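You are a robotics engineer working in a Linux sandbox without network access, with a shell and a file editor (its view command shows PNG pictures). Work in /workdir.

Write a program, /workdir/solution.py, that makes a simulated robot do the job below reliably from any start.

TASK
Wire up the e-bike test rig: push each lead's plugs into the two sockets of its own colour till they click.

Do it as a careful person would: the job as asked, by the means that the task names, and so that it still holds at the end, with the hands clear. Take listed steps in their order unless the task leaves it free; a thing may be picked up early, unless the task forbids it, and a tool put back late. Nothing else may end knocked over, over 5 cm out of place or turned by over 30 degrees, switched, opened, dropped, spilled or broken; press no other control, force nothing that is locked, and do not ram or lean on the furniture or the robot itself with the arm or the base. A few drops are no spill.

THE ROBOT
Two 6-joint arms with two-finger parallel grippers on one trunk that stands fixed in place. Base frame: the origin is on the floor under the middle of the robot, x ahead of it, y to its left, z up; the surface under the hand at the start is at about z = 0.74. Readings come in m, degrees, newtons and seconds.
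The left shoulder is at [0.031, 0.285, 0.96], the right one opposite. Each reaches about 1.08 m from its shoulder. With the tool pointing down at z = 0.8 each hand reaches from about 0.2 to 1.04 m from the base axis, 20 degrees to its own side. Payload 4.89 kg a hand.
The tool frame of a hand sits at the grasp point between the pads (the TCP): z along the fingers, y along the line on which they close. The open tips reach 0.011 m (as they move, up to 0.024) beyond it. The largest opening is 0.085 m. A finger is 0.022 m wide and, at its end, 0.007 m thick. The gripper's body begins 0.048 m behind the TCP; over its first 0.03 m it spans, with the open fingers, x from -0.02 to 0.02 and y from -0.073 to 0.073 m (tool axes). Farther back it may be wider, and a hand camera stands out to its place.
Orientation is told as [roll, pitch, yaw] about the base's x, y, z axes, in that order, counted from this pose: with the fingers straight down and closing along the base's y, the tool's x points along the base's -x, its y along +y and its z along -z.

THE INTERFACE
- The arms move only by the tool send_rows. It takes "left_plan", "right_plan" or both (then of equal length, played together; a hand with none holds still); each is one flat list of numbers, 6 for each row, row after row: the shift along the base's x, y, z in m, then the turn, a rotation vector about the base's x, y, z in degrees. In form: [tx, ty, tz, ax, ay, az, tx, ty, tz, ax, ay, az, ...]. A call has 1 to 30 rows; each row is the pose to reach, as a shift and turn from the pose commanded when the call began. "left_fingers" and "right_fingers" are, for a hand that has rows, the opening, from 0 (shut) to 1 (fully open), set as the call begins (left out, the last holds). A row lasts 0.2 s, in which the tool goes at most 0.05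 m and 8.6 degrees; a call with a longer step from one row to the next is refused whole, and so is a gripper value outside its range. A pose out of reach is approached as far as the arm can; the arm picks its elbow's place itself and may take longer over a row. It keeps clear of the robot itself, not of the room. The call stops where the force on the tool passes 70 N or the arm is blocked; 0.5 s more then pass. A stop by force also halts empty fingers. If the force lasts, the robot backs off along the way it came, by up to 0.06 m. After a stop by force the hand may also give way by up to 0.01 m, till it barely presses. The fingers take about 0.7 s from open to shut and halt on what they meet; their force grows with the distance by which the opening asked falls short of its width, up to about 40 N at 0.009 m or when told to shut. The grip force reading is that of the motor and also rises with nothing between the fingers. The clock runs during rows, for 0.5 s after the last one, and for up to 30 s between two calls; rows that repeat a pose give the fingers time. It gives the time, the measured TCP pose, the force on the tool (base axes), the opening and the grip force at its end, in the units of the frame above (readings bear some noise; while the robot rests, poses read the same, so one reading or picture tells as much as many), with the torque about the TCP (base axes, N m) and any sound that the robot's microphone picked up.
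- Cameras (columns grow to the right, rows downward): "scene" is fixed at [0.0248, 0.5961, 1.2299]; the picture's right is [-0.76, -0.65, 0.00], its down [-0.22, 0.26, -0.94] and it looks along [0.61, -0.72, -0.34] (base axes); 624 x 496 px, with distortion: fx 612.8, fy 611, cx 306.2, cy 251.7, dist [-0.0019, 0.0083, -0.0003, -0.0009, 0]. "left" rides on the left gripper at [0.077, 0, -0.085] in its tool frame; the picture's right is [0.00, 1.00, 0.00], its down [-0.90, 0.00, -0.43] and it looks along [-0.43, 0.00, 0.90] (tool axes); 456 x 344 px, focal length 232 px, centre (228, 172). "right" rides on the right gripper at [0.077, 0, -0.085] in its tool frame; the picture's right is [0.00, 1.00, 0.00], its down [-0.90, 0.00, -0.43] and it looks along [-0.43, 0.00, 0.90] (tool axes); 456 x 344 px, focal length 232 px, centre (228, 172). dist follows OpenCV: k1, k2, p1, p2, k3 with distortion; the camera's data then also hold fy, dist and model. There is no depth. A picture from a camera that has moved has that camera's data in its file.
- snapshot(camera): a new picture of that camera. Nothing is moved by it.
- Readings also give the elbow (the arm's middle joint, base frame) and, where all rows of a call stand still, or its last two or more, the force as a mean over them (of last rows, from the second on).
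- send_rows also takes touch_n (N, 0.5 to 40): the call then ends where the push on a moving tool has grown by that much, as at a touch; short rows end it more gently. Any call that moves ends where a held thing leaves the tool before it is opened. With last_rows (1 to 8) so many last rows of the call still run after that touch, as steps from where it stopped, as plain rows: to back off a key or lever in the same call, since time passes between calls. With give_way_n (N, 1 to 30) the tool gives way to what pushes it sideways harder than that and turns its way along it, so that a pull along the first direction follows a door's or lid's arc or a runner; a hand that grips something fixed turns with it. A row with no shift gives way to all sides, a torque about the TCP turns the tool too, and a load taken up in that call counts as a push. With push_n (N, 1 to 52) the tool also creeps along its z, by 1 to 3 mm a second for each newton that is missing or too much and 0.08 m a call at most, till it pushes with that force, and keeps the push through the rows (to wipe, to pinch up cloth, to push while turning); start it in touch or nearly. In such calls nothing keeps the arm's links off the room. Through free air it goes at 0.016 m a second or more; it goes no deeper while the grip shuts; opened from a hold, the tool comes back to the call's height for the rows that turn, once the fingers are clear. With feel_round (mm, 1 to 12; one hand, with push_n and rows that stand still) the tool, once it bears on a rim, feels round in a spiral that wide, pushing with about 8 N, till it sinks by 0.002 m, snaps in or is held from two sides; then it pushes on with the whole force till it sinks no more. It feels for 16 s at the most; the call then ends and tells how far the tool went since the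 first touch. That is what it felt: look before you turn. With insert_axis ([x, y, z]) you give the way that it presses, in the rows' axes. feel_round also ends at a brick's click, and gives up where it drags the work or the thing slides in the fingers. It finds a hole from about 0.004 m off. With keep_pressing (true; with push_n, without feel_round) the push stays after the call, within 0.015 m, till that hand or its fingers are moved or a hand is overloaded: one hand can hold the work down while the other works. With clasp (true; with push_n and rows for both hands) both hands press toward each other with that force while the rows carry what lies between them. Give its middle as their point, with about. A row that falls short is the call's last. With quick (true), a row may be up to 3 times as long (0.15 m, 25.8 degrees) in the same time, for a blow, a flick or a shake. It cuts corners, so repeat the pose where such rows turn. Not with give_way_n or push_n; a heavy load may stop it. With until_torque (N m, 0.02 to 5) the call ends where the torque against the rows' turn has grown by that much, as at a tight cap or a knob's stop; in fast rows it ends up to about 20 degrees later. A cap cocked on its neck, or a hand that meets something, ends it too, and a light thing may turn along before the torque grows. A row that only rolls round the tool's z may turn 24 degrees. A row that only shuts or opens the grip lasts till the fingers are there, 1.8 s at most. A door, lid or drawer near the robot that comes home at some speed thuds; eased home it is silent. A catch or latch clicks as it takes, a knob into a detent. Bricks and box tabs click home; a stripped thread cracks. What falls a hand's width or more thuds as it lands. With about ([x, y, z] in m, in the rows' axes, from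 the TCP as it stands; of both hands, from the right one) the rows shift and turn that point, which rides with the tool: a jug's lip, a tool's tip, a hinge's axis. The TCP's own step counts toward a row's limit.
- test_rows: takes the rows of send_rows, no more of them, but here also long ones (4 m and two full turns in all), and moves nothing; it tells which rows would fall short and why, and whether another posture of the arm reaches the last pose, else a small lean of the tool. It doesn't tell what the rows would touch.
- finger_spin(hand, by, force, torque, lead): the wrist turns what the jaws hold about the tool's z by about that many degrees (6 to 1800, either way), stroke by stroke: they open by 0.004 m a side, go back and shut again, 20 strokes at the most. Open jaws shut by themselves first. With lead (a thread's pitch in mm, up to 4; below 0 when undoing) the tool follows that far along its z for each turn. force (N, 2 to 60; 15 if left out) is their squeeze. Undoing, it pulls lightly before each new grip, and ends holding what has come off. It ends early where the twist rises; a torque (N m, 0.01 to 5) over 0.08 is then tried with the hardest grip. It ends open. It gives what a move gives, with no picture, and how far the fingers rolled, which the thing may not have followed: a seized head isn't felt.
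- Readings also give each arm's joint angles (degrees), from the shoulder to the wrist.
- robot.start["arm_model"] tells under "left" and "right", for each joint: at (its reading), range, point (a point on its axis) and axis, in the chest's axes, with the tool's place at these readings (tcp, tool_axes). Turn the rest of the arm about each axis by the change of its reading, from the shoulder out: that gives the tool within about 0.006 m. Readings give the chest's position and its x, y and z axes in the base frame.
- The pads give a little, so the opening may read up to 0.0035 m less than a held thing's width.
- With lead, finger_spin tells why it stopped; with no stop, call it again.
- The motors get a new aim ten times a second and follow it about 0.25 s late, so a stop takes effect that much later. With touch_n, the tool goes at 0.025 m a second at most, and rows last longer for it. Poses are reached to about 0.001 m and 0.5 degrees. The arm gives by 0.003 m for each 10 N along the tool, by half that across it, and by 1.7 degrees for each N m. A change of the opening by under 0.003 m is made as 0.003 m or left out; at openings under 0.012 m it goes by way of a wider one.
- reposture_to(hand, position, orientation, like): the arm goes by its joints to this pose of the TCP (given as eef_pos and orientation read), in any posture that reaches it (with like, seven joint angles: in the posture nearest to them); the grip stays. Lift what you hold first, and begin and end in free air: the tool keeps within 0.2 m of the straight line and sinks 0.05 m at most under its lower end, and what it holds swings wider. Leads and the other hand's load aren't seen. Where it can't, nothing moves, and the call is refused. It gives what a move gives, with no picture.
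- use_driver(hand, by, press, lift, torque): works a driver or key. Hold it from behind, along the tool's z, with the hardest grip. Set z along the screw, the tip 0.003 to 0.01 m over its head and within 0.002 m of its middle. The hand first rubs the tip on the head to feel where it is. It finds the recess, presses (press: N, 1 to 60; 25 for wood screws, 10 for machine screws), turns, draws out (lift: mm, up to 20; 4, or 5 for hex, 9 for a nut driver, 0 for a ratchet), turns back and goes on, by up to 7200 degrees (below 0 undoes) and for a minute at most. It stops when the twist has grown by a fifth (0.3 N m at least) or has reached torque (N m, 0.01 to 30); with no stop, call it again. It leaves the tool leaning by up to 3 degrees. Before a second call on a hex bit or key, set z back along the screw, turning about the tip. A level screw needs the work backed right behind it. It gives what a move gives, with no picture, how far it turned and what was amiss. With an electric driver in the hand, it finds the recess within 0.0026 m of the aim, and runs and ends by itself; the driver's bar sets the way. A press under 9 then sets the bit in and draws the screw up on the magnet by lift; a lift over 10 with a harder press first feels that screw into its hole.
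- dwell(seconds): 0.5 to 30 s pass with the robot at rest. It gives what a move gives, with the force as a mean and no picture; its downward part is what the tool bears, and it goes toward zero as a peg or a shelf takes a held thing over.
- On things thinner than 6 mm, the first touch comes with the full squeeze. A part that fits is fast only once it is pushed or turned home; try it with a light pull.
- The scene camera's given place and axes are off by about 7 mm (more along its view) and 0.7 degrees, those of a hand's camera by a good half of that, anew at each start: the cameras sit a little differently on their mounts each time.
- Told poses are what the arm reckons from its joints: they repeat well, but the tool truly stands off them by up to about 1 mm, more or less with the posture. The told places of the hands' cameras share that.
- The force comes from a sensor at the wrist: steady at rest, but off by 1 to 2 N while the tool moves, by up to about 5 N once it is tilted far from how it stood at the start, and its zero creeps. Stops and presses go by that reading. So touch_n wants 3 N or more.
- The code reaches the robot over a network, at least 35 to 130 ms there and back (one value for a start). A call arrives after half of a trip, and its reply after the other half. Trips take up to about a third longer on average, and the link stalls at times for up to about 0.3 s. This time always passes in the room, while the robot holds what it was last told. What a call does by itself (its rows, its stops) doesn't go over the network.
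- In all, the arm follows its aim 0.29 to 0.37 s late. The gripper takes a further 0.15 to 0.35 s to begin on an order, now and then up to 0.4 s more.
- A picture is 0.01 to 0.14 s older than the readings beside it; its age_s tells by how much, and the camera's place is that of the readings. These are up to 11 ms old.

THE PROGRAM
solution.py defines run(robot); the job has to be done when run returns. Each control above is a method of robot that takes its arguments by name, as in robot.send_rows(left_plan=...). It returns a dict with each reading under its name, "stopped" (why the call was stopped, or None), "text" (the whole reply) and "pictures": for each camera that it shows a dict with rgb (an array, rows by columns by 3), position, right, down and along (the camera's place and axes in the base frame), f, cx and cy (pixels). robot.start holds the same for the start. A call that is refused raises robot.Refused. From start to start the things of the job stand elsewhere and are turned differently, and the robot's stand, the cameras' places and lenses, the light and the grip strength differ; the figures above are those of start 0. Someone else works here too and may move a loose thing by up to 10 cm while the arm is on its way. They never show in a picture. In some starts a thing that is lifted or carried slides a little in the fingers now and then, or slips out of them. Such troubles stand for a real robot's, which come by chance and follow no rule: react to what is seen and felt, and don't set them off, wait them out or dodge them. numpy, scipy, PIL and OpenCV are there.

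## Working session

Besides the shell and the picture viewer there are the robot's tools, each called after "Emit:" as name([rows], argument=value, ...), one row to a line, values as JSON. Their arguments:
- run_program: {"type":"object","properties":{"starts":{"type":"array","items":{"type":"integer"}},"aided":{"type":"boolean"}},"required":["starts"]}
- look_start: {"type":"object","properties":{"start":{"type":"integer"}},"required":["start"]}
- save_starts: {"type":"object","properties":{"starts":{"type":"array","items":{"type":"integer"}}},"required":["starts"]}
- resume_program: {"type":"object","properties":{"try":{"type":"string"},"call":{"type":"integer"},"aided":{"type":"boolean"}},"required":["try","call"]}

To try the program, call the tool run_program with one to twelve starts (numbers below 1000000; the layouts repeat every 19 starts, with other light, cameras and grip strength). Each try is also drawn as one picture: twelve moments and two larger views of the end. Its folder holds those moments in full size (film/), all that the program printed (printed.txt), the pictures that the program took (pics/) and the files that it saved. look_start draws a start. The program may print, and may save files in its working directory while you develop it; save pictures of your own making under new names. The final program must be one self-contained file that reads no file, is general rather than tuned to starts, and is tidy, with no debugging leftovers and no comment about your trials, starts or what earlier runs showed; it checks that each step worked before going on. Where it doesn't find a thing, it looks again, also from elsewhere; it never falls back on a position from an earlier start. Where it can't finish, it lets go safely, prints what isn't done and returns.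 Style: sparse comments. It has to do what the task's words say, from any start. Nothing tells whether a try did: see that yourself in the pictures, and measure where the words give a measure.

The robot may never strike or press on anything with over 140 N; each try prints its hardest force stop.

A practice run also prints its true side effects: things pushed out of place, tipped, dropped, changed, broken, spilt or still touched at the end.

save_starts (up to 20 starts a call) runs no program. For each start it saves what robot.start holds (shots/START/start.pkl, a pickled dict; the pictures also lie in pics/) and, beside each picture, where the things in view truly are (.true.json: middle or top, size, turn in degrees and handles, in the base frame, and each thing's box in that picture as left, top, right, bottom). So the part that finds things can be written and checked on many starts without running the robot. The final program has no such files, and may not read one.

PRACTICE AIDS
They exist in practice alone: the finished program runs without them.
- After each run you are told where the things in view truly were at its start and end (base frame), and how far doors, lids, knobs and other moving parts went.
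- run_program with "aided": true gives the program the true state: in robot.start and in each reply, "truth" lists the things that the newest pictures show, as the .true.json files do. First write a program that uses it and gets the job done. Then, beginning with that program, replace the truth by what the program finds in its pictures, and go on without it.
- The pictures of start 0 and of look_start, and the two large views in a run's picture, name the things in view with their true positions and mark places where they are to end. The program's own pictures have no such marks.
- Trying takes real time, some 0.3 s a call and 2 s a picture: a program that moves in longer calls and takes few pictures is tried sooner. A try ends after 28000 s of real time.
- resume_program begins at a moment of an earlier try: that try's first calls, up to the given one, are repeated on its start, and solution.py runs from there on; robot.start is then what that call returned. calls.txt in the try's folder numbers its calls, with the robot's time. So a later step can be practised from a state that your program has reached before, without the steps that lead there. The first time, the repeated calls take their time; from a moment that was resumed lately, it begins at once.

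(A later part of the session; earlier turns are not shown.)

```bash
cd /workdir/dev; cat p_job.py p_dbg.py
```

```text
# Places for the hand's camera: s, d, h, then the tool's lean and turn in degrees.
OVERVIEW = (0.0, 0.30, 0.34, 20, 0)
RING_VIEWS = [(-0.22, 0.19, 0.12, 45, 0), (-0.10, 0.16, 0.12, 45, 35), (0.0, 0.15, 0.17, 20, 0),
              (0.10, 0.16, 0.12, 45, -35), (0.22, 0.19, 0.12, 45, 0)]
LEAD_VIEWS = [(-0.22, 0.185, 0.28, 0, 0), (-0.10, 0.30, 0.24, 22, 0), (0.12, 0.185, 0.28, 0, 0),
              (0.22, 0.29, 0.22, 22, 0)]
OTHER_VIEWS = [(-0.26, 0.28, 0.24, 15, 0), (-0.12, 0.17, 0.22, 0, 0), (0.0, 0.30, 0.22, 22, 0),
               (0.08, 0.17, 0.22, 0, 0), (0.24, 0.24, 0.25, 10, 0)]
CARRY_HEIGHT, FREE_HEIGHT = 0.066, 0.16
# Distances of a held plug's middle from the face: ready, pin in the hole, and fingertips about to meet the face.
STANDOFF, ENTERED, DEEPEST = PIN_TIP + 0.006, PIN_TIP - 0.002, PLUG_FRONT - 0.0025
LIGHT_TOUCH, CARRY_TOUCH, FIRM_PUSH, HARDEST_PUSH = 5, 7, 20, 46
MOST_ROUNDS = 45


class Job:
    def __init__(self, robot):
        self.hand, self.idle_hand = Hand(robot, "left"), Hand(robot, "right")
        self.rig, self.mount, self.places = None, np.zeros(6), {}
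        self.filled, self.doubtful, self.silent = {}, set(), set()
        self.failures, self.tried, self.setbacks = [], [], dict.fromkeys(COLOURS, 0)

    def travel(self, *poses, opening=None, berth=0.008, **options):
        """Move through poses, swerving where the hand would come near the rig."""
        hand, path = self.hand, [(self.hand.aim, self.hand.aim_axes)]
        for pose in poses:
            path += between(path[-1], pose, 0.035)
        width = max(hand.width, opening or 0)
        swerved = [(p + self.rig.axes[1] * max(berth - rig_clearance(self.rig, p, r, width), 0), r) for p, r in path]
        return hand.move(*swerved[1:], opening=opening, **options)

    def go_to_view(self, s, d, h, lean, turn):
        axes = tool_axes(self.rig.inward + np.radians(turn), lean)
        position = within_reach(self.rig.at(s, d, h) - axes @ CAMERA_ON_TOOL, axes)
        self.travel((position, axes), opening=FULL_OPENING, berth=0.03, rest=1)

    def picture_from(self, *place):
        self.go_to_view(*place)
        return self.hand.picture()

    def look(self, picture):
        return Look(View(picture, self.mount), self.rig, self.hand.fingertips())

    def locate_rig(self):
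        """Find the rig roughly, then measure it and the hand camera's seat from the rings; False if not found."""
        self.idle_hand.move((np.array([0.42, -0.60, 1.20]), None))
        for lookout in (None, (0.45, 0.25, -70), (0.65, 0.2, -90), (0.35, 0.15, -30)):
            if lookout:
                self.hand.move((np.array([*lookout[:2], 1.1]), tool_axes(np.radians(lookout[2]), 15)), rest=1)
            score, self.rig = search_rig(View(self.hand.picture(None if lookout else "scene")))
            if score < 0.2:
                continue
            pictures = [self.picture_from(*OVERVIEW)]
            score, self.rig = search_rig(View(pictures[0]))
            if score < 0.2:
                continue
            pictures += [self.picture_from(*place) for place in RING_VIEWS]
            measured = calibrate(pictures, self.rig)
            if measured:
                self.rig, self.mount, places = measured
                self.places = dict(zip([s for colour in COLOURS for s in SOCKETS[colour]], places))
                note_rig(self)  #dbg
                return True
            self.go_to_view(*OVERVIEW)
        return False

    def survey(self):
        """Look over the leads, and again from elsewhere if a plug is missing."""
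        scenes = []
        for views in (LEAD_VIEWS, OTHER_VIEWS):
            looks = []
            for place in views[::-1] if self.rig.local(self.hand.position)[0] > 0 else views:
                looks.append(self.look(self.picture_from(*place)))
                note_look(self, "survey" if views is LEAD_VIEWS else "other", looks[-1])  #dbg
            scenes.append(Scene(looks, self.rig, self.filled))
            note_scene(self, scenes[-1])  #dbg
            if not scenes[-1].missing():
                self.filled = dict(scenes[-1].seated)
                break
        return max(scenes, key=lambda scene: len(scene.loose()) + len(scene.seated))

    def look_closer(self, scene, plug):
        """The plug as seen again from just above it, or None if it no longer lies there."""
        heading = self.rig.inward + np.clip(wrap(plug.heading - self.rig.inward), -1.3, 1.3)
        axes = tool_axes(heading, 15)
        position = within_reach(plug.centre - 0.095 * axes[:, 2], axes)
        self.travel((position + 0.03 * UP, axes), (position, axes), opening=0.05, rest=1)
        look = self.look(self.hand.picture())
        note_look(self, "hover", look)  #dbg
        return scene.refine(look, plug)

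    def doubt_all(self):
        """A cable may have been tugged: every plug that is in by now is to be pressed once more."""
        self.doubtful.update(self.filled)

    def rise(self, opening):
        """Let go and draw the fingers straight back out; if a cable clings to them, yield to it and try again."""
        hand = self.hand
        hand.move(opening=opening, rest=3)
        idle, bottom, axes = hand.force, hand.aim[2], hand.aim_axes
        for limit in LIGHT_TOUCH * np.array([1, 1, 2, 3, 5]):
            lift = axes[:, 2] * max(self.rig.bench + FREE_HEIGHT - hand.aim[2], 0.01) / axes[2, 2]
            if self.travel((within_reach(hand.aim + lift, axes), axes), berth=0.001, step=0.005, touch_n=int(limit)):
                return
            self.doubt_all()
            pull = hand.force - idle
            slack = hand.aim + 0.04 * pull / max(np.linalg.norm(pull), LIGHT_TOUCH)
            self.travel((np.r_[slack[:2], max(slack[2], bottom)], axes), berth=0.001, step=0.005, touch_n=CARRY_TOUCH)

    def take(self, grip):
        """Close the fingers at the grip; whether they hold one thing of the expected width. If not, they leave."""
        hand, shoulders = self.hand, grip.entry is not None
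        entry = grip.entry if shoulders else 0.0
        above = grip.raised(ENTRY_HEIGHT) + entry
        if not self.travel((above, grip.axes), berth=0.001, rest=2, opening=0.0 if shoulders else grip.opening):
            return False
        hand.settle(above, grip.axes, 0.0008)
        careful = dict(step=0.005, touch_n=LIGHT_TOUCH)
        if shoulders:
            hover = grip.raised(grip.over)
            if not (hand.move((hover + entry, None), **careful) and hand.move((hover, None), **careful)):
                note_look(self, "blocked", self.look(hand.picture()))  #dbg
                self.doubt_all()
                hand.move((np.r_[(hover + entry)[:2], hand.aim[2]], None), **careful)
                self.rise(0.0)
                return False
            hand.move(opening=grip.opening, rest=3)
        hand.move((grip.position, None), **careful)
        short = hand.position[2] - grip.position[2]
        if short < 0.0025:
            hand.move(opening=0.0, rest=4)
            note(self, "short %.1f width %.1f" % (short * 1e3, hand.width * 1e3))  #dbg
            if holds(hand, grip.radius):
                return True
        else:
            self.doubt_all()
        note(self, "not taken, short %.1f" % (short * 1e3))  #dbg
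        note_look(self, "blocked", self.look(hand.picture()))  #dbg
        self.rise(grip.opening)
        return False

    def bring(self, grip, *poses):
        """Carry what is held out from among the cables and through poses; if it snags or slips, give it up."""
        hand = self.hand
        lifted = grip.raised(CLEAR_LIFT)
        path = [(lifted, grip.axes), (lifted + grip.exit, grip.axes), *poses]
        if self.travel(*path, berth=0.001, step=0.02, touch_n=CARRY_TOUCH, rest=1) and holds(hand, grip.radius):
            return True
        note(self, "bring failed at %s w %.1f" % (self.rig.local(hand.position), hand.width * 1e3))  #dbg
        note_look(self, "snag", self.look(hand.picture()))  #dbg
        if holds(hand, grip.radius):
            self.doubt_all()
            legs = [np.linspace(a[0], b[0], 20) for a, b in zip(path, path[1:])]
            leg = np.argmin([np.linalg.norm(points - hand.position, axis=1).min() for points in legs])
            self.travel(*path[leg:0:-1], berth=0.001, step=0.02, touch_n=2 * CARRY_TOUCH)
            self.lower(grip.position[2])
        self.rise(grip.opening)
        return False

    def lower(self, level):
        hand = self.hand
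        hand.move((np.r_[hand.aim[:2], level + 0.001], None), step=0.005, touch_n=LIGHT_TOUCH)

    def shift_plug(self, grip, goal):
        """Bring a plug that can't be taken for good where it lies to a free place."""
        place, position, axes, lift = goal
        note_grip(self, "shift to %s turn %.0f lift %.0f" % ((self.rig.local(place) * 1e3).round()[:2], np.degrees(Rotation.from_matrix(axes @ grip.axes.T).as_rotvec()[2]), lift * 1e3), grip)  #dbg
        lifted = grip.raised(max(position[2] + lift - grip.position[2], CLEAR_LIFT)) + grip.exit
        if self.take(grip) and self.bring(grip, (lifted, grip.axes), (np.r_[position[:2], lifted[2]], axes)):
            self.tried.append(place)
            self.lower(position[2])
            note_look(self, "shifted", self.look(self.hand.picture()))  #dbg
            self.rise(grip.opening)
        else:
            self.failures.append(grip.point)

    def socket_pose(self, s, held, lean):
        """The tool's pose with the held plug's middle in the socket's mouth, rolled as far as the reach needs."""
        for roll in range(0, 46, 5):
            axes = tool_axes(self.rig.inward, lean, roll)
            mouth = self.rig.at(self.places[s], 0, SOCKET_HEIGHT) - axes @ held
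            if stretch(mouth + (CARRY_HEIGHT - SOCKET_HEIGHT) * UP, axes) < LONGEST_STRETCH:
                break
        return mouth, axes

    def plug_in(self, scene, plug, grip, s):
        """Take the plug and push it into the socket at s; whether it went in."""
        hand, outward = self.hand, self.rig.axes[1]
        if not self.take(grip):
            self.failures.append(grip.point)
            return False
        held, lean = (plug.centre - hand.position) @ hand.axes * (1, 0, 1), grip.lean - np.degrees(plug.pitch)
        mouth, axes = self.socket_pose(s, held, lean)
        above = mouth + (STANDOFF + 0.008) * outward + (CARRY_HEIGHT - SOCKET_HEIGHT) * UP
        lifted = grip.raised(above[2] - grip.position[2]) + grip.exit
        if not self.bring(grip, (lifted, grip.axes), (above, axes), (mouth + STANDOFF * outward, axes)):
            self.failures.append(grip.point)
            return False
        if self.sits_true(plug.colour, held) and self.insert(s, *self.socket_pose(s, held, lean)):
            self.filled[s] = plug.colour
            return True
        hand.move((mouth + STANDOFF * outward, axes), (above, axes), step=0.01)
        _, goal = choose_goal(scene, plug, grip, free_places(scene, plug, s, self.tried))
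        position, axes = goal[1:3] if goal else (grip.position + grip.exit, grip.axes)
        note(self, "lay down at %s" % (self.rig.local(position) * 1e3).round())  #dbg
        self.travel((np.r_[position[:2], above[2]], axes), berth=0.001, step=0.02, touch_n=CARRY_TOUCH)
        self.lower(position[2])
        self.rise(grip.opening)
        return False

    def sits_true(self, colour, held):
        """Whether the plug hasn't slid in the fingers. If it shows to one side, the camera sits off by that much."""
        hand, look = self.hand, self.look(self.hand.picture())
        centre = hand.position + hand.axes @ held
        aside, tail = tail_offset(look, colour, centre, -self.rig.axes[1], hand.axes[:, 1])
        nose = nose_offset(look, colour, centre, -self.rig.axes[1], hand.axes[:, 1])
        note_held(self, "pre", colour, held, look, "aside %.1f up %.0f nose %.1f" % (aside * 1e3, tail * 1e3, nose * 1e3))  #dbg
        if max(abs(tail) - 0.0045, abs(nose) - 0.0027) > 0.0004 * self.setbacks[colour]:
            return False
        self.mount[0] -= 0.8 * aside
        self.rig.origin -= 0.8 * aside * self.rig.axes[0]
        return True

    def insert(self, s, mouth, axes):
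        """Push the held plug home and let go of it; False, still holding it, if it didn't find the hole."""
        hand, ready = self.hand, mouth + STANDOFF * self.rig.axes[1]
        hand.move((ready, axes), rest=1)
        hand.settle(ready, axes, 0.0004)
        clicked, depth = self.push(mouth, PLUG_FRONT, HARDEST_PUSH)
        if not clicked and depth > ENTERED:
            clicked, depth = self.feel_in(s, mouth, axes)
        if not clicked and depth > ENTERED:
            return False
        self.rise(0.02)
        self.doubtful.discard(s)
        self.silent.discard(s)
        if not (clicked or any(self.press_again(s, HARDEST_PUSH) for _ in range(2))):
            self.silent.add(s)
        return True

    def push(self, mouth, start, most, rim=ENTERED):
        """Push the held plug on in steps till it clicks, resists or slips; whether it clicked, and its distance."""
        hand, outward = self.hand, self.rig.axes[1]
        idle, clicked, strongest = hand.force, False, 0.0
        trail = ""  #dbg
        for d in np.arange(start - 0.001, -0.006, -0.003):
            hand.move((mouth + d * outward, None), step=0.003, rest=1)
            depth, force = (hand.position - mouth) @ outward, (hand.force - idle) @ outward
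            trail += " | %.1f %.0fN %s" % (depth * 1e3, force, hand.heard)  #dbg
            if clicked:
                break
            clicked, strongest = "snap" in hand.heard, max(strongest, force)
            resists, slips = force > (FIRM_PUSH if depth > rim else most), force < strongest - 7
            if depth < DEEPEST or (not clicked and (hand.halted or resists or slips)):
                break
        note(self, "push" + trail)  #dbg
        hand.move((hand.position - 0.0007 * outward, None), step=0.004)
        return clicked or "snap" in hand.heard, depth

    def feel_in(self, s, mouth, axes):
        """The pin bears on the socket's rim: feel round for the hole, square up about the pin and push on there."""
        hand, outward = self.hand, self.rig.axes[1]
        pin = (self.rig.at(self.places[s], -PIN_TIP, SOCKET_HEIGHT) - mouth) @ axes
        hand.shift(0.0015 * outward)
        hand.move(rest=2, push_n=12, feel_round=6, insert_axis=(-outward).tolist())
        hand.aim, hand.aim_axes = hand.position, hand.axes
        snapped, position = "snap" in hand.heard, hand.position + (hand.axes - axes) @ pin
        note(self, "feel %s %s %s: %s" % (self.rig.axes @ (position - mouth) * 1e3, hand.heard, hand.reply["left_orientation"], hand.reply["text"][-330:].replace("\n", " ")))  #dbg
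        hand.move((position, axes))
        depth = (position - mouth) @ outward
        clicked, depth = self.push(position - depth * outward, depth - 0.003, FIRM_PUSH if snapped else HARDEST_PUSH)
        return clicked or snapped, depth

    def press_again(self, s, most):
        """Take the plug in the socket at s a little farther back and press it home; whether it clicked."""
        hand, clicked = self.hand, False
        mouth, axes = self.socket_pose(s, np.array([0.0, 0.0, 0.019]), 20)
        start = PLUG_FRONT + 0.006
        position = mouth + start * self.rig.axes[1]
        self.travel((position - 0.075 * axes[:, 2], axes), opening=0.02, berth=0.001, rest=3)
        if hand.move((position, None), step=0.005, touch_n=CARRY_TOUCH):
            hand.move(opening=0.0, rest=4)
            note(self, "again %.0f width %.1f" % (s * 1e3, hand.width * 1e3))  #dbg
            if holds(hand, PLUG_RADIUS):
                clicked, _ = self.push(mouth, start - 0.002, most, rim=np.inf)
        self.rise(0.02)
        return clicked

    def mishaps(self, plug):
        return count_near(self.failures, plug.centre, 0.01)

    def appraise(self, scene, plug, s):
        """The best firm grip on the plug, and how much speaks against bringing it straight to the socket at s."""
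        grip = body_grip(scene, plug)
        if not grip:
            return None, np.inf
        caught = scene.caught(plug, grip, s) * max(BLOCKED - self.setbacks[plug.colour], 3)
        return grip, grip.cost + caught + SHUN * self.mishaps(plug)

    def advance(self, scene):
        """Plug in the plug that makes the least trouble, or shift it to where it can be taken, or put it off."""
        options = [(trouble + self.setbacks[plug.colour]
                    + 0.6 * min(self.appraise(scene, plug, s)[1], BLOCKED * (1 + 2 * self.mishaps(plug))), s, plug)
                   for trouble, plug, s in rank_openings(scene)]
        _, s, rough = min(options, key=lambda option: option[0])
        plug = self.look_closer(scene, rough)
        note_plug(self, ("" if plug else "GONE ") + "to %.0f [%s]" % (s * 1e3, " ".join("%s%.0f" % (p.colour[0], c) for c, _, p in options)), plug or rough)  #dbg
        if plug:
            grip, effort = self.appraise(scene, plug, s)
            plan = plan_shift(scene, plug, s, self.failures, self.tried) if effort > BLOCKED / 2 else None
            shifting = plan and plan[0] < 2 * effort - 6
            note_grip(self, "body %.1f %s%s" % (effort, grip and "".join(c[0] for c in scene.arcs_over(plug, grip)), " plan %.1f" % plan[0] if plan else ""), grip)  #dbg
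            if (plan[0] if shifting else effort) > 2 * BLOCKED * (1 + self.mishaps(plug)):
                note(self, "put off (fail)")  #dbg
                self.failures.append(plug.centre)
            elif shifting:
                self.shift_plug(*plan[1:])
            elif self.plug_in(scene, plug, grip, s):
                return
        self.setbacks[rough.colour] += 1

    def uncover(self, scene):
        """Move the cable of a plug that doesn't show, so that it comes into view; False if there is no way to."""
        for colour in scene.missing():
            plug = scene.presumed(colour)
            plan = plug and plan_shift(scene, plug, scene.vacant[colour][0], self.failures, self.tried)
            if plan:
                note_plug(self, "UNCOVER to 0", plug)  #dbg
                self.shift_plug(*plan[1:])
                return True
        return False

    def wire(self):
        """Work till every socket holds its plug or nothing more can be done."""
        scene = self.survey()
        for _ in range(MOST_ROUNDS):
            if scene.loose():
                self.advance(scene)
            elif self.doubtful:
                doubtful, self.doubtful = self.doubtful, set()
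                for s in sorted(doubtful & set(scene.seated)):
                    self.press_again(s, FIRM_PUSH)
            elif not self.uncover(scene):
                break
            scene = self.survey()
        self.filled = scene.seated

    def undone(self):
        return [f"a {colour} plug " + ("did not click" if s in self.filled else "is not in")
                for colour in COLOURS for s in SOCKETS[colour] if s not in self.filled or s in self.silent]


def holds(hand, radius):
    return 1.6 * radius - 0.002 < hand.width < 2 * radius + 0.002


def within_reach(position, axes):
    while stretch(position, axes) > LONGEST_STRETCH:
        position = position + 0.02 * (SHOULDER - position) * (1, 1, 0)
    return position


def run(robot):
    job = Job(robot)
    if not job.locate_rig():
        print("Not done: the rig's sockets were not found, so nothing is plugged in.")
        return
    try:
        job.wire()
    except robot.Refused as refusal:
        print("A move was refused:", refusal)
        job.rise(0.02)
    print("Not done: " + "; ".join(job.undone()) if job.undone() else "All twelve plugs have clicked home.")


import pickle, time, io, traceback, builtins
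TRACE = io.StringIO()


def print(*a, **k):
    builtins.print(*a, file=TRACE)


LOG = dict(log=[], scenes=[])
STATE = dict(reply=None, calls=0, t0=time.time(), truth={})
np.set_printoptions(suppress=True, precision=3, linewidth=200)


def note_reply(reply):
    STATE["reply"] = reply
    if reply.get("stopped") or "out of reach" in reply.get("text", ""):
        text = str(reply.get("stopped") or "out of reach")
        print("   !! t%.0f %s F %s" % (reply["time"], "touch" if "as much as was asked" in text else text[:150], reply["left_ft_force"]))
    heard = str(reply.get("heard") or "")
    if heard and heard != "snap":
        print("   !! t%.0f heard: %s" % (reply["time"], heard))


def note(job, text):
    print("   " + text)


def note_rig(job):
    LOG.update(rig=(job.rig.origin.copy(), job.rig.yaw), mount=job.mount.copy(), places=job.places)
    print("rig", job.rig.origin, round(np.degrees(job.rig.yaw), 1), "mount", job.mount * 1e3)


def note_look(job, tag, look):
    hand = job.hand
    picture = dict(look.view.picture)
    LOG["log"].append(dict(tag=tag, pic=picture, p=hand.position, R=hand.axes, w=hand.width, tips=hand.fingertips(),
                           truth=STATE.get("snap_truth"), t=hand.reply["time"], call=STATE["calls"], seated=dict(job.filled), mount=job.mount.copy(), origin=job.rig.origin.copy()))


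def describe(job, plug):
    s, d, h = job.rig.local(plug.centre) * 1e3
    text = "%s(%.0f,%.0f,%.0f %.0f/%.0f %.2f)" % (plug.colour[:3], s, d, h, np.degrees(wrap(plug.heading - job.rig.inward)), np.degrees(plug.pitch), plug.score)
    return text


def truth_near(colour, point):
    things = [t for t in STATE.get("snap_truth") or [] if t["name"] == colour + " plug"]
    return min(things, key=lambda t: np.linalg.norm(np.array(t["centre"]) - point), default=None)


def note_scene(job, scene):
    lost = set(job.filled) - set(scene.seated)
    missing = [c for c in scene.plugs if len(scene.plugs[c]) < len(scene.vacant[c])]
    print("#%d call %d t%.0f real %.0f seated %d%s%s" % (len(LOG["log"]) - len(scene.looks), STATE["calls"], job.hand.reply["time"], time.time() - STATE["t0"], len(scene.seated),
          " LOST %s" % lost if lost else "", " MISSING %s" % missing if missing else ""))


def note_plug(job, text, plug):
    true = truth_near(plug.colour, plug.centre)
    off = " err %s" % (job.rig.axes @ (plug.centre - true["centre"]) * 1e3).round(1) if true else ""
    print("   %s %s%s" % (describe(job, plug), text, off))


def grip_text(rig, grip):
    return grip and "at %s r%.0f face %.0f%s lean %d open %.0f low %.1f entry %s exit %s cost %.1f" % (
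        (rig.local(grip.point) * 1e3).round(), grip.radius * 1e3, np.degrees(wrap(grip.heading - rig.inward)), " SKEW%.0f" % np.degrees(grip.skew) if grip.skew else "", grip.lean, grip.opening * 1e3,
        (grip.point[2] + grip.radius + 0.002 - grip.over - rig.bench) * 1e3,
        None if grip.entry is None else (grip.level @ grip.entry * 1e3).round()[:2], (grip.level @ grip.exit * 1e3).round()[:2], grip.cost)


def note_grip(job, text, grip):
    print("   %s grip" % text, grip_text(job.rig, grip))


def note_held(job, tag, colour, held, look, text):
    hand = job.hand
    note_look(job, tag, look)
    LOG["log"][-1].update(held=held, colour=colour)
    true = truth_near(colour, hand.position)
    if true:
        text += " true %s tilt %s" % (((true["centre"] - hand.position) @ hand.axes * 1e3).round(1), true.get("tilt"))
    print("   %s held %s %s" % (tag, (held * 1e3).round(1), text))


class Counted:
    def __init__(self, robot):
        self._robot, self.start = robot, robot.start
        self.Refused = robot.Refused

    def __getattr__(self, name):
        def call(**k):
            STATE["calls"] += 1
            reply = getattr(self._robot, name)(**k)
            if name == "snapshot":
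                STATE["snap_truth"] = reply.get("truth")
            return reply
        return call


_run = run


def run(robot):
    try:
        _run(Counted(robot))
    except Exception:
        print(traceback.format_exc())
    finally:
        open("trace.txt", "w").write(TRACE.getvalue())
        builtins.print("\n".join(TRACE.getvalue().splitlines()[-2:]))
        pickle.dump(LOG, open("log.pkl", "wb"))
```

```bash
cd /workdir/dev; cat odd.py; cat logmont.py; cut -c1-220 ../runs/023_start68/trace.txt | head -150
```

```text
import sys,re,glob
# print only the irregular rounds of traces
for pat in sys.argv[1:]:
  for f in sorted(glob.glob(f'/workdir/runs/{pat}/trace.txt'),key=lambda f:int(re.search(r'start(\d+)',f).group(1))):
    print('=====',f.split('/')[-2])
    for b in open(f).read().split('\n#')[1:]:
        L=b.splitlines()
        if not re.search(r'!!|shift|MISS|LOST|GONE|fail|not taken|feel|Traceback|miss',b) and (b.count('push')==b.count('snap') or 'again' in b and ' to ' not in b): continue
        out=[re.sub(r' call \d+ t\d+ real \d+ seated',' n',L[0])]
        for l in L[1:]:
            l=l.strip()
            if l.startswith('short') or 'held' in l or l.startswith('INJECT'):
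                if l.startswith('short') and not re.search(r'width (1[23]|[34])\.',l): out.append(l)
                continue
            l=re.sub(r' \[[a-z]-?\d.*?\]','',l); l=re.sub(r' err.*','',l); l=re.sub(r'grip at \[.*?\] r6 face -?\d+','',l) if l.startswith('body') else l
            l=re.sub(r'\s+',' ',l).replace('. ',' ').replace('.]',']').replace(' entry None','').replace(' exit [-0 0]','').replace(' exit [0 0]','').replace(' low 0.6','')
            if l.startswith('feel'): l=l[:60]
            out.append(l[:170])
        print('#'+'; '.join(out))
import sys,pickle,re
from PIL import Image, ImageDraw
out,cols,sc=sys.argv[1],int(sys.argv[2]),float(sys.argv[3]); ims=[]
for a in sys.argv[4:]:
    run,pat=a.split(':')
    for i,e in enumerate(pickle.load(open(f'/workdir/runs/{run}/log.pkl','rb'))['log']):
        if 'pic' in e and re.search(pat,f"#{i}# {e['tag']}"):
            im=Image.fromarray(e['pic']['rgb']); im=im.resize((int(im.width*sc),int(im.height*sc)),Image.LANCZOS)
            ImageDraw.Draw(im).text((3,im.height-12),f"{run} #{i} {e['tag']}",fill=(255,255,0)); ims.append(im)
w=max(i.width for i in ims); h=max(i.height for i in ims)
W=Image.new('RGB',(w*cols,h*((len(ims)+cols-1)//cols)))
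for k,im in enumerate(ims): W.paste(im,(w*(k%cols),h*(k//cols)))
W.save('/workdir/view/'+out+'.png'); print(len(ims))
rig [ 0.579 -0.053  0.741] -0.1 mount [-1.688  0.415 -3.211  6.299  8.472 -0.27 ]
#0 call 22 t31 real 58 seated 0
   whi(-178,108,9 -33/0 0.94) to -220 [r13 r14 p14 p14 b13 b20 g16 g14 w12 w12 y15 y12]
   body 0.0  grip at [-178.  108.    9.] r6 face -33 lean 15 open 25 low 1.0 entry None exit [-0.  0.] cost 0.0
   short 0.7 width 12.4
   pre held [-0.8 -0.  19.9] aside -1.5 up 0 nose -2.0
   push | 18.6 14N  | 16.3 16N snap | 15.6 23N 
#6 call 46 t78 real 143 seated 1
   whi(-115,36,7 18/0 0.97) to -48 [r12 r13 p14 p14 b11 b18 g14 g14 w3 y17 y15]
   body 0.0  grip at [-115.   36.    7.] r6 face 18 lean 15 open 25 low 0.6 entry None exit [-0.  0.] cost 0.0
   short -0.3 width 12.4
   pre held [-0.7  0.  19.9] aside -0.2 up 0 nose -1.0
   push | 18.0 11N  | 15.5 12N snap | 15.4 22N 
#12 call 71 t126 real 235 seated 2
   blu(35,48,6 -4/0 0.97) to -150 [r12 r13 p14 p14 b11 b14 g14 g14 y13 y11]
   body 0.0  grip at [35. 48.  6.] r6 face -4 lean 15 open 25 low 0.6 entry None exit [-0.  0.] cost 0.0
   short 0.3 width 12.4
   pre held [ 0.6 -0.  21. ] aside 0.2 up 1 nose 1.0
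   push | 19.7 15N  | 18.6 21N  | 14.7 18N snap | 14.3 26N 
#18 call 95 t175 real 331 seated 3
   blu(33,84,7 63/0 0.95) to 16 [r11 r12 p11 p10 b5 g18 g17 y12 y10]
   body 0.5  grip at [33. 84.  7.] r6 face 63 lean 15 open 25 low 0.6 entry None exit [-0.  0.] cost 0.5
   short 0.1 width 12.4
   pre held [-0.6  0.  21. ] aside -0.2 up 1 nose 0.5
   push | 20.3 15N  | 15.9 13N snap | 15.5 19N 
#24 call 120 t223 real 414 seated 4
   pur(166,90,6 -11/0 0.95) to 220 [r11 r12 p10 p10 g21 g18 y12 y10]
   body 0.0  grip at [166.  90.   6.] r6 face -11 lean 15 open 25 low 0.6 entry None exit [-0.  0.] cost 0.0
   short 0.3 width 12.4
   pre held [-0.4  0.  21.1] aside 0.2 up 1 nose 1.5
   push | 20.3 12N  | 16.3 10N snap | 16.2 17N 
#30 call 145 t272 real 507 seated 5
   pur(121,88,8 -51/0 0.94) to 48 [r15 r12 p2 g21 g18 y12 y10]
   body 0.0  grip at [121.  88.   8.] r6 face -51 lean 15 open 25 low 0.6 entry None exit [-0.  0.] cost 0.0
   short -0.2 width 12.8
   pre held [-0.9  0.  19.6] aside 0.2 up 0 nose 0.0
   push | 20.5 17N  | 16.7 13N snap | 15.8 22N 
#36 call 168 t320 real 612 seated 6
   red(254,60,6 -13/0 0.93) to 80 [r10 r16 g20 g15 y12 y10]
   body 0.0  grip at [254.  60.   6.] r6 face -13 lean 15 open 25 low 0.6 entry None exit [-0.  0.] cost 0.0
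   short -0.1 width 12.8
   pre held [ 0.2  0.  21.2] aside -0.2 up 0 nose 0.5
   push | 20.0 15N  | 19.1 20N  | 14.7 18N snap | 14.6 25N 
#42 call 194 t375 real 731 seated 7
   red(228,75,7 53/0 0.95) to 290 [r4 g20 g15 y12 y10]
   body 2.8  grip at [228.  75.   7.] r6 face 53 lean 15 open 19 low 0.6 entry [8. 8.] exit [10. 10.] cost 2.8
   short 0.1 width 12.8
   pre held [-0.5 -0.  21.1] aside 0.0 up 1 nose 1.0
   push | 20.8 12N  | 17.1 12N snap | 16.4 15N 
#48 call 222 t428 real 840 seated 8
   yel(-237,148,6 28/0 0.95) to -80 [g17 g13 y10 y8]
   body 0.0  grip at [-237.  148.    6.] r6 face 28 lean 15 open 25 low 0.6 entry None exit [-0.  0.] cost 0.0
   short 0.1 width 12.4
   pre held [-0.4 -0.  21.3] aside 0.0 up 0 nose -0.5
   push | 19.2 13N  | 15.4 11N snap | 15.3 18N 
#54 call 246 t479 real 940 seated 9
   yel(-239,113,7 -71/0 0.97) to -290 [g17 g12 y-0]
   body 0.0  grip at [-239.  113.    7.] r6 face -71 lean 15 open 25 low 0.6 entry None exit [-0.  0.] cost 0.0
   short 0.1 width 12.8
   pre held [-0.7  0.  20.6] aside -0.2 up 0 nose -1.0
   push | 17.7 10N  | 14.9 12N snap | 14.7 20N 
#60 call 270 t527 real 1043 seated 10
   gre(-8,97,6 65/-1 0.66) to 150 [g17 g12]
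   body 17.8  plan 45.7 grip at [-8. 97.  6.] r6 face 65 lean 15 open 19 low 0.6 entry [24. 20.] exit [20. 20.] cost 17.8
   put off (fail)
#65 call 280 t550 real 1090 seated 10
   gre(-8,84,9 66/-6 0.59) to -16 [g18 g23]
   body 16.1 b plan 8.0 grip at [-8. 84.  9.] r6 face 66 lean 15 open 19 low 4.0 entry [-20.  -8.] exit [-10. -10.] cost 16.1
   shift to [-20.  57.] turn -39 lift 45 grip at [-48.  99.  16.] r2 face 73 lean 15 open 11 low 8.3 entry [-0.  4.] exit [-10. -10.] cost 4.2
   short 0.2 width 3.2
   !! t580 touch F [-0.1, 1.4, 0.9]
#71 call 301 t597 real 1230 seated 10
   gre(17,96,7 57/-3 0.92) to -16 [g11 g20]
   body 3.2  grip at [17. 96.  7.] r6 face 57 lean 15 open 19 low 0.6 entry [8. 8.] exit [-0. 10.] cost 3.2
   short 0.5 width 12.8
   pre held [-0.1 -0.  21.2] aside 0.2 up 0 nose 1.0
   push | 20.0 15N  | 16.5 14N snap | 15.1 18N 
#77 call 326 t645 real 1372 seated 11
   gre(-68,93,19 -139/0 0.49) to 150 [g10]
   body inf None plan 38.8 grip None
   put off (fail)
#82 call 336 t661 real 1399 seated 11
   gre(-70,95,18 -141/-1 0.51) to 150 [g21]
   body inf None plan 43.3 grip None
   put off (fail)
#87 call 346 t678 real 1426 seated 11
   gre(-60,89,22 -131/0 0.44) to 150 [g31]
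   body inf None plan 57.3 grip None
   put off (fail)
#92 call 356 t694 real 1452 seated 11
   gre(-68,93,19 -139/0 0.50) to 150 [g33]
   body inf None plan 52.3 grip None
   shift to [-166.  160.] turn 52 lift 37 grip at [-68.  93.  19.] r6 face 41 lean 0 open 25 low 11.0 entry None exit [-0.  0.] cost 18.5
   short -0.2 width 3.6
   not taken, short -0.2
#98 call 372 t727 real 1507 seated 11 MISSING ['green']
#102 call 382 t738 real 1524 seated 11
   gre(-16,16,38 0/-2 0.66) to 150 [g12]
   body inf None plan 7.2 grip None
   shift to [ 24. 120.] turn 42 lift 53 grip at [-19.  58.  38.] r2 face 29 SKEW23 lean 30 open 21 low 30.9 entry None exit [-0.  0.] cost 4.4
   short -0.0 width 3.2
   !! t754 touch F [-0.3, -0.3, -1.3]
   bring failed at [-0.027  0.069  0.064] w 3.2
#109 call 400 t771 real 1593 seated 11
   gre(-84,93,7 -147/0 0.53) to 150 [g16]
   body inf None plan 4.6 grip None
   shift to [ 24. 160.] turn -131 lift 39 grip at [-84.  93.   7.] r6 face 33 lean 15 open 19 low 0.6 entry [-4. -0.] exit [10. 10.] cost 1.7
   !! t790 touch F [-0.6, 1.1, 1.4]
   not taken, short 4.5
#115 call 419 t805 real 1671 seated 11 MISSING ['green']
#119 call 429 t817 real 1690 seated 11
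   gre(-72,98,17 -131/-19 0.59) to 150 [g45]
   body inf None plan 7.0 grip None
   shift to [ 24. 120.] turn -163 lift 48 grip at [-7. 70. 40.] r2 face -97 lean 30 open 17 low 32.3 entry None exit [-10. -40.] cost 4.5
   short -0.2 width 12.4
   not taken, short -0.2
#126 call 445 t848 real 1743 seated 11
   gre(-64,141,15 -140/-15 0.55) to 150 [g9]
   body inf None plan 3.5 grip None
   shift to [ 24. 160.] turn -137 lift 19 grip at [-64. 141.  15.] r6 face 40 lean 0 open 25 low 12.9 entry None exit [-0.  0.] cost 1.5
   short -0.4 width 3.2
   not taken, short -0.4
#132 call 461 t882 real 1801 seated 11
   gre(-80,97,12 -146/0 0.69) to 150 [g29]
   body inf None plan 7.5 grip None
   shift to [ 24. 160.] turn -132 lift 39 grip at [-80.  97.  12.] r6 face 34 lean 0 open 19 low 4.5 entry None exit [-0.  0.] cost 4.7
   short -0.5 width 4.8
   not taken, short -0.5
#138 call 477 t913 real 1867 seated 11
   gre(-77,95,16 -141/-5 0.58) to 150 [g49]
   body inf None plan 61.6 grip None
   shift to [-166.  160.] turn 54 lift 33 grip at [-77.  95.  16.] r6 face 39 lean 0 open 19 low 8.0 entry None exit [-0.  0.] cost 27.7
   short 0.8 width 4.8
   not taken, short 0.8
#144 call 494 t946 real 1931 seated 11
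   gre(-83,95,10 -150/0 0.53) to 150 [g31]
   body inf None plan 17.1 grip None
   shift to [ 24. 160.] turn -128 lift 39 grip at [-83.  95.  10.] r6 face 30 lean 30 open 19 low 2.3 entry None exit [10.  0.] cost 14.2
   short -0.3 width 4.8
   not taken, short -0.3
#150 call 512 t981 real 2001 seated 11
   gre(-83,95,13 -150/0 0.54) to 150 [g51]
   body inf None plan 21.3 grip None
   shift to [ 24. 160.] turn -127 lift 36 grip at [-83.  95.  13.] r6 face 30 lean 15 open 19 low 5.0 entry None exit [-0.  0.] cost 18.5
   short -0.1 width 5.3
   not taken, short -0.1
#156 call 528 t1017 real 2088 seated 11
   gre(-76,91,17 -143/0 0.52) to 150 [g71]
   body inf None plan 75.8 grip None
   shift to [-166.  160.] turn 57 lift 33 grip at [-76.  91.  17.] r6 face 37 lean 15 open 19 low 9.5 entry None exit [-0.  0.] cost 41.2
```

```bash
cd /workdir/dev; python logmont.py a 3 1.45 '023_start68:#(1|2|62|64|72|73|78|79|80)#'
```

```text
9
```

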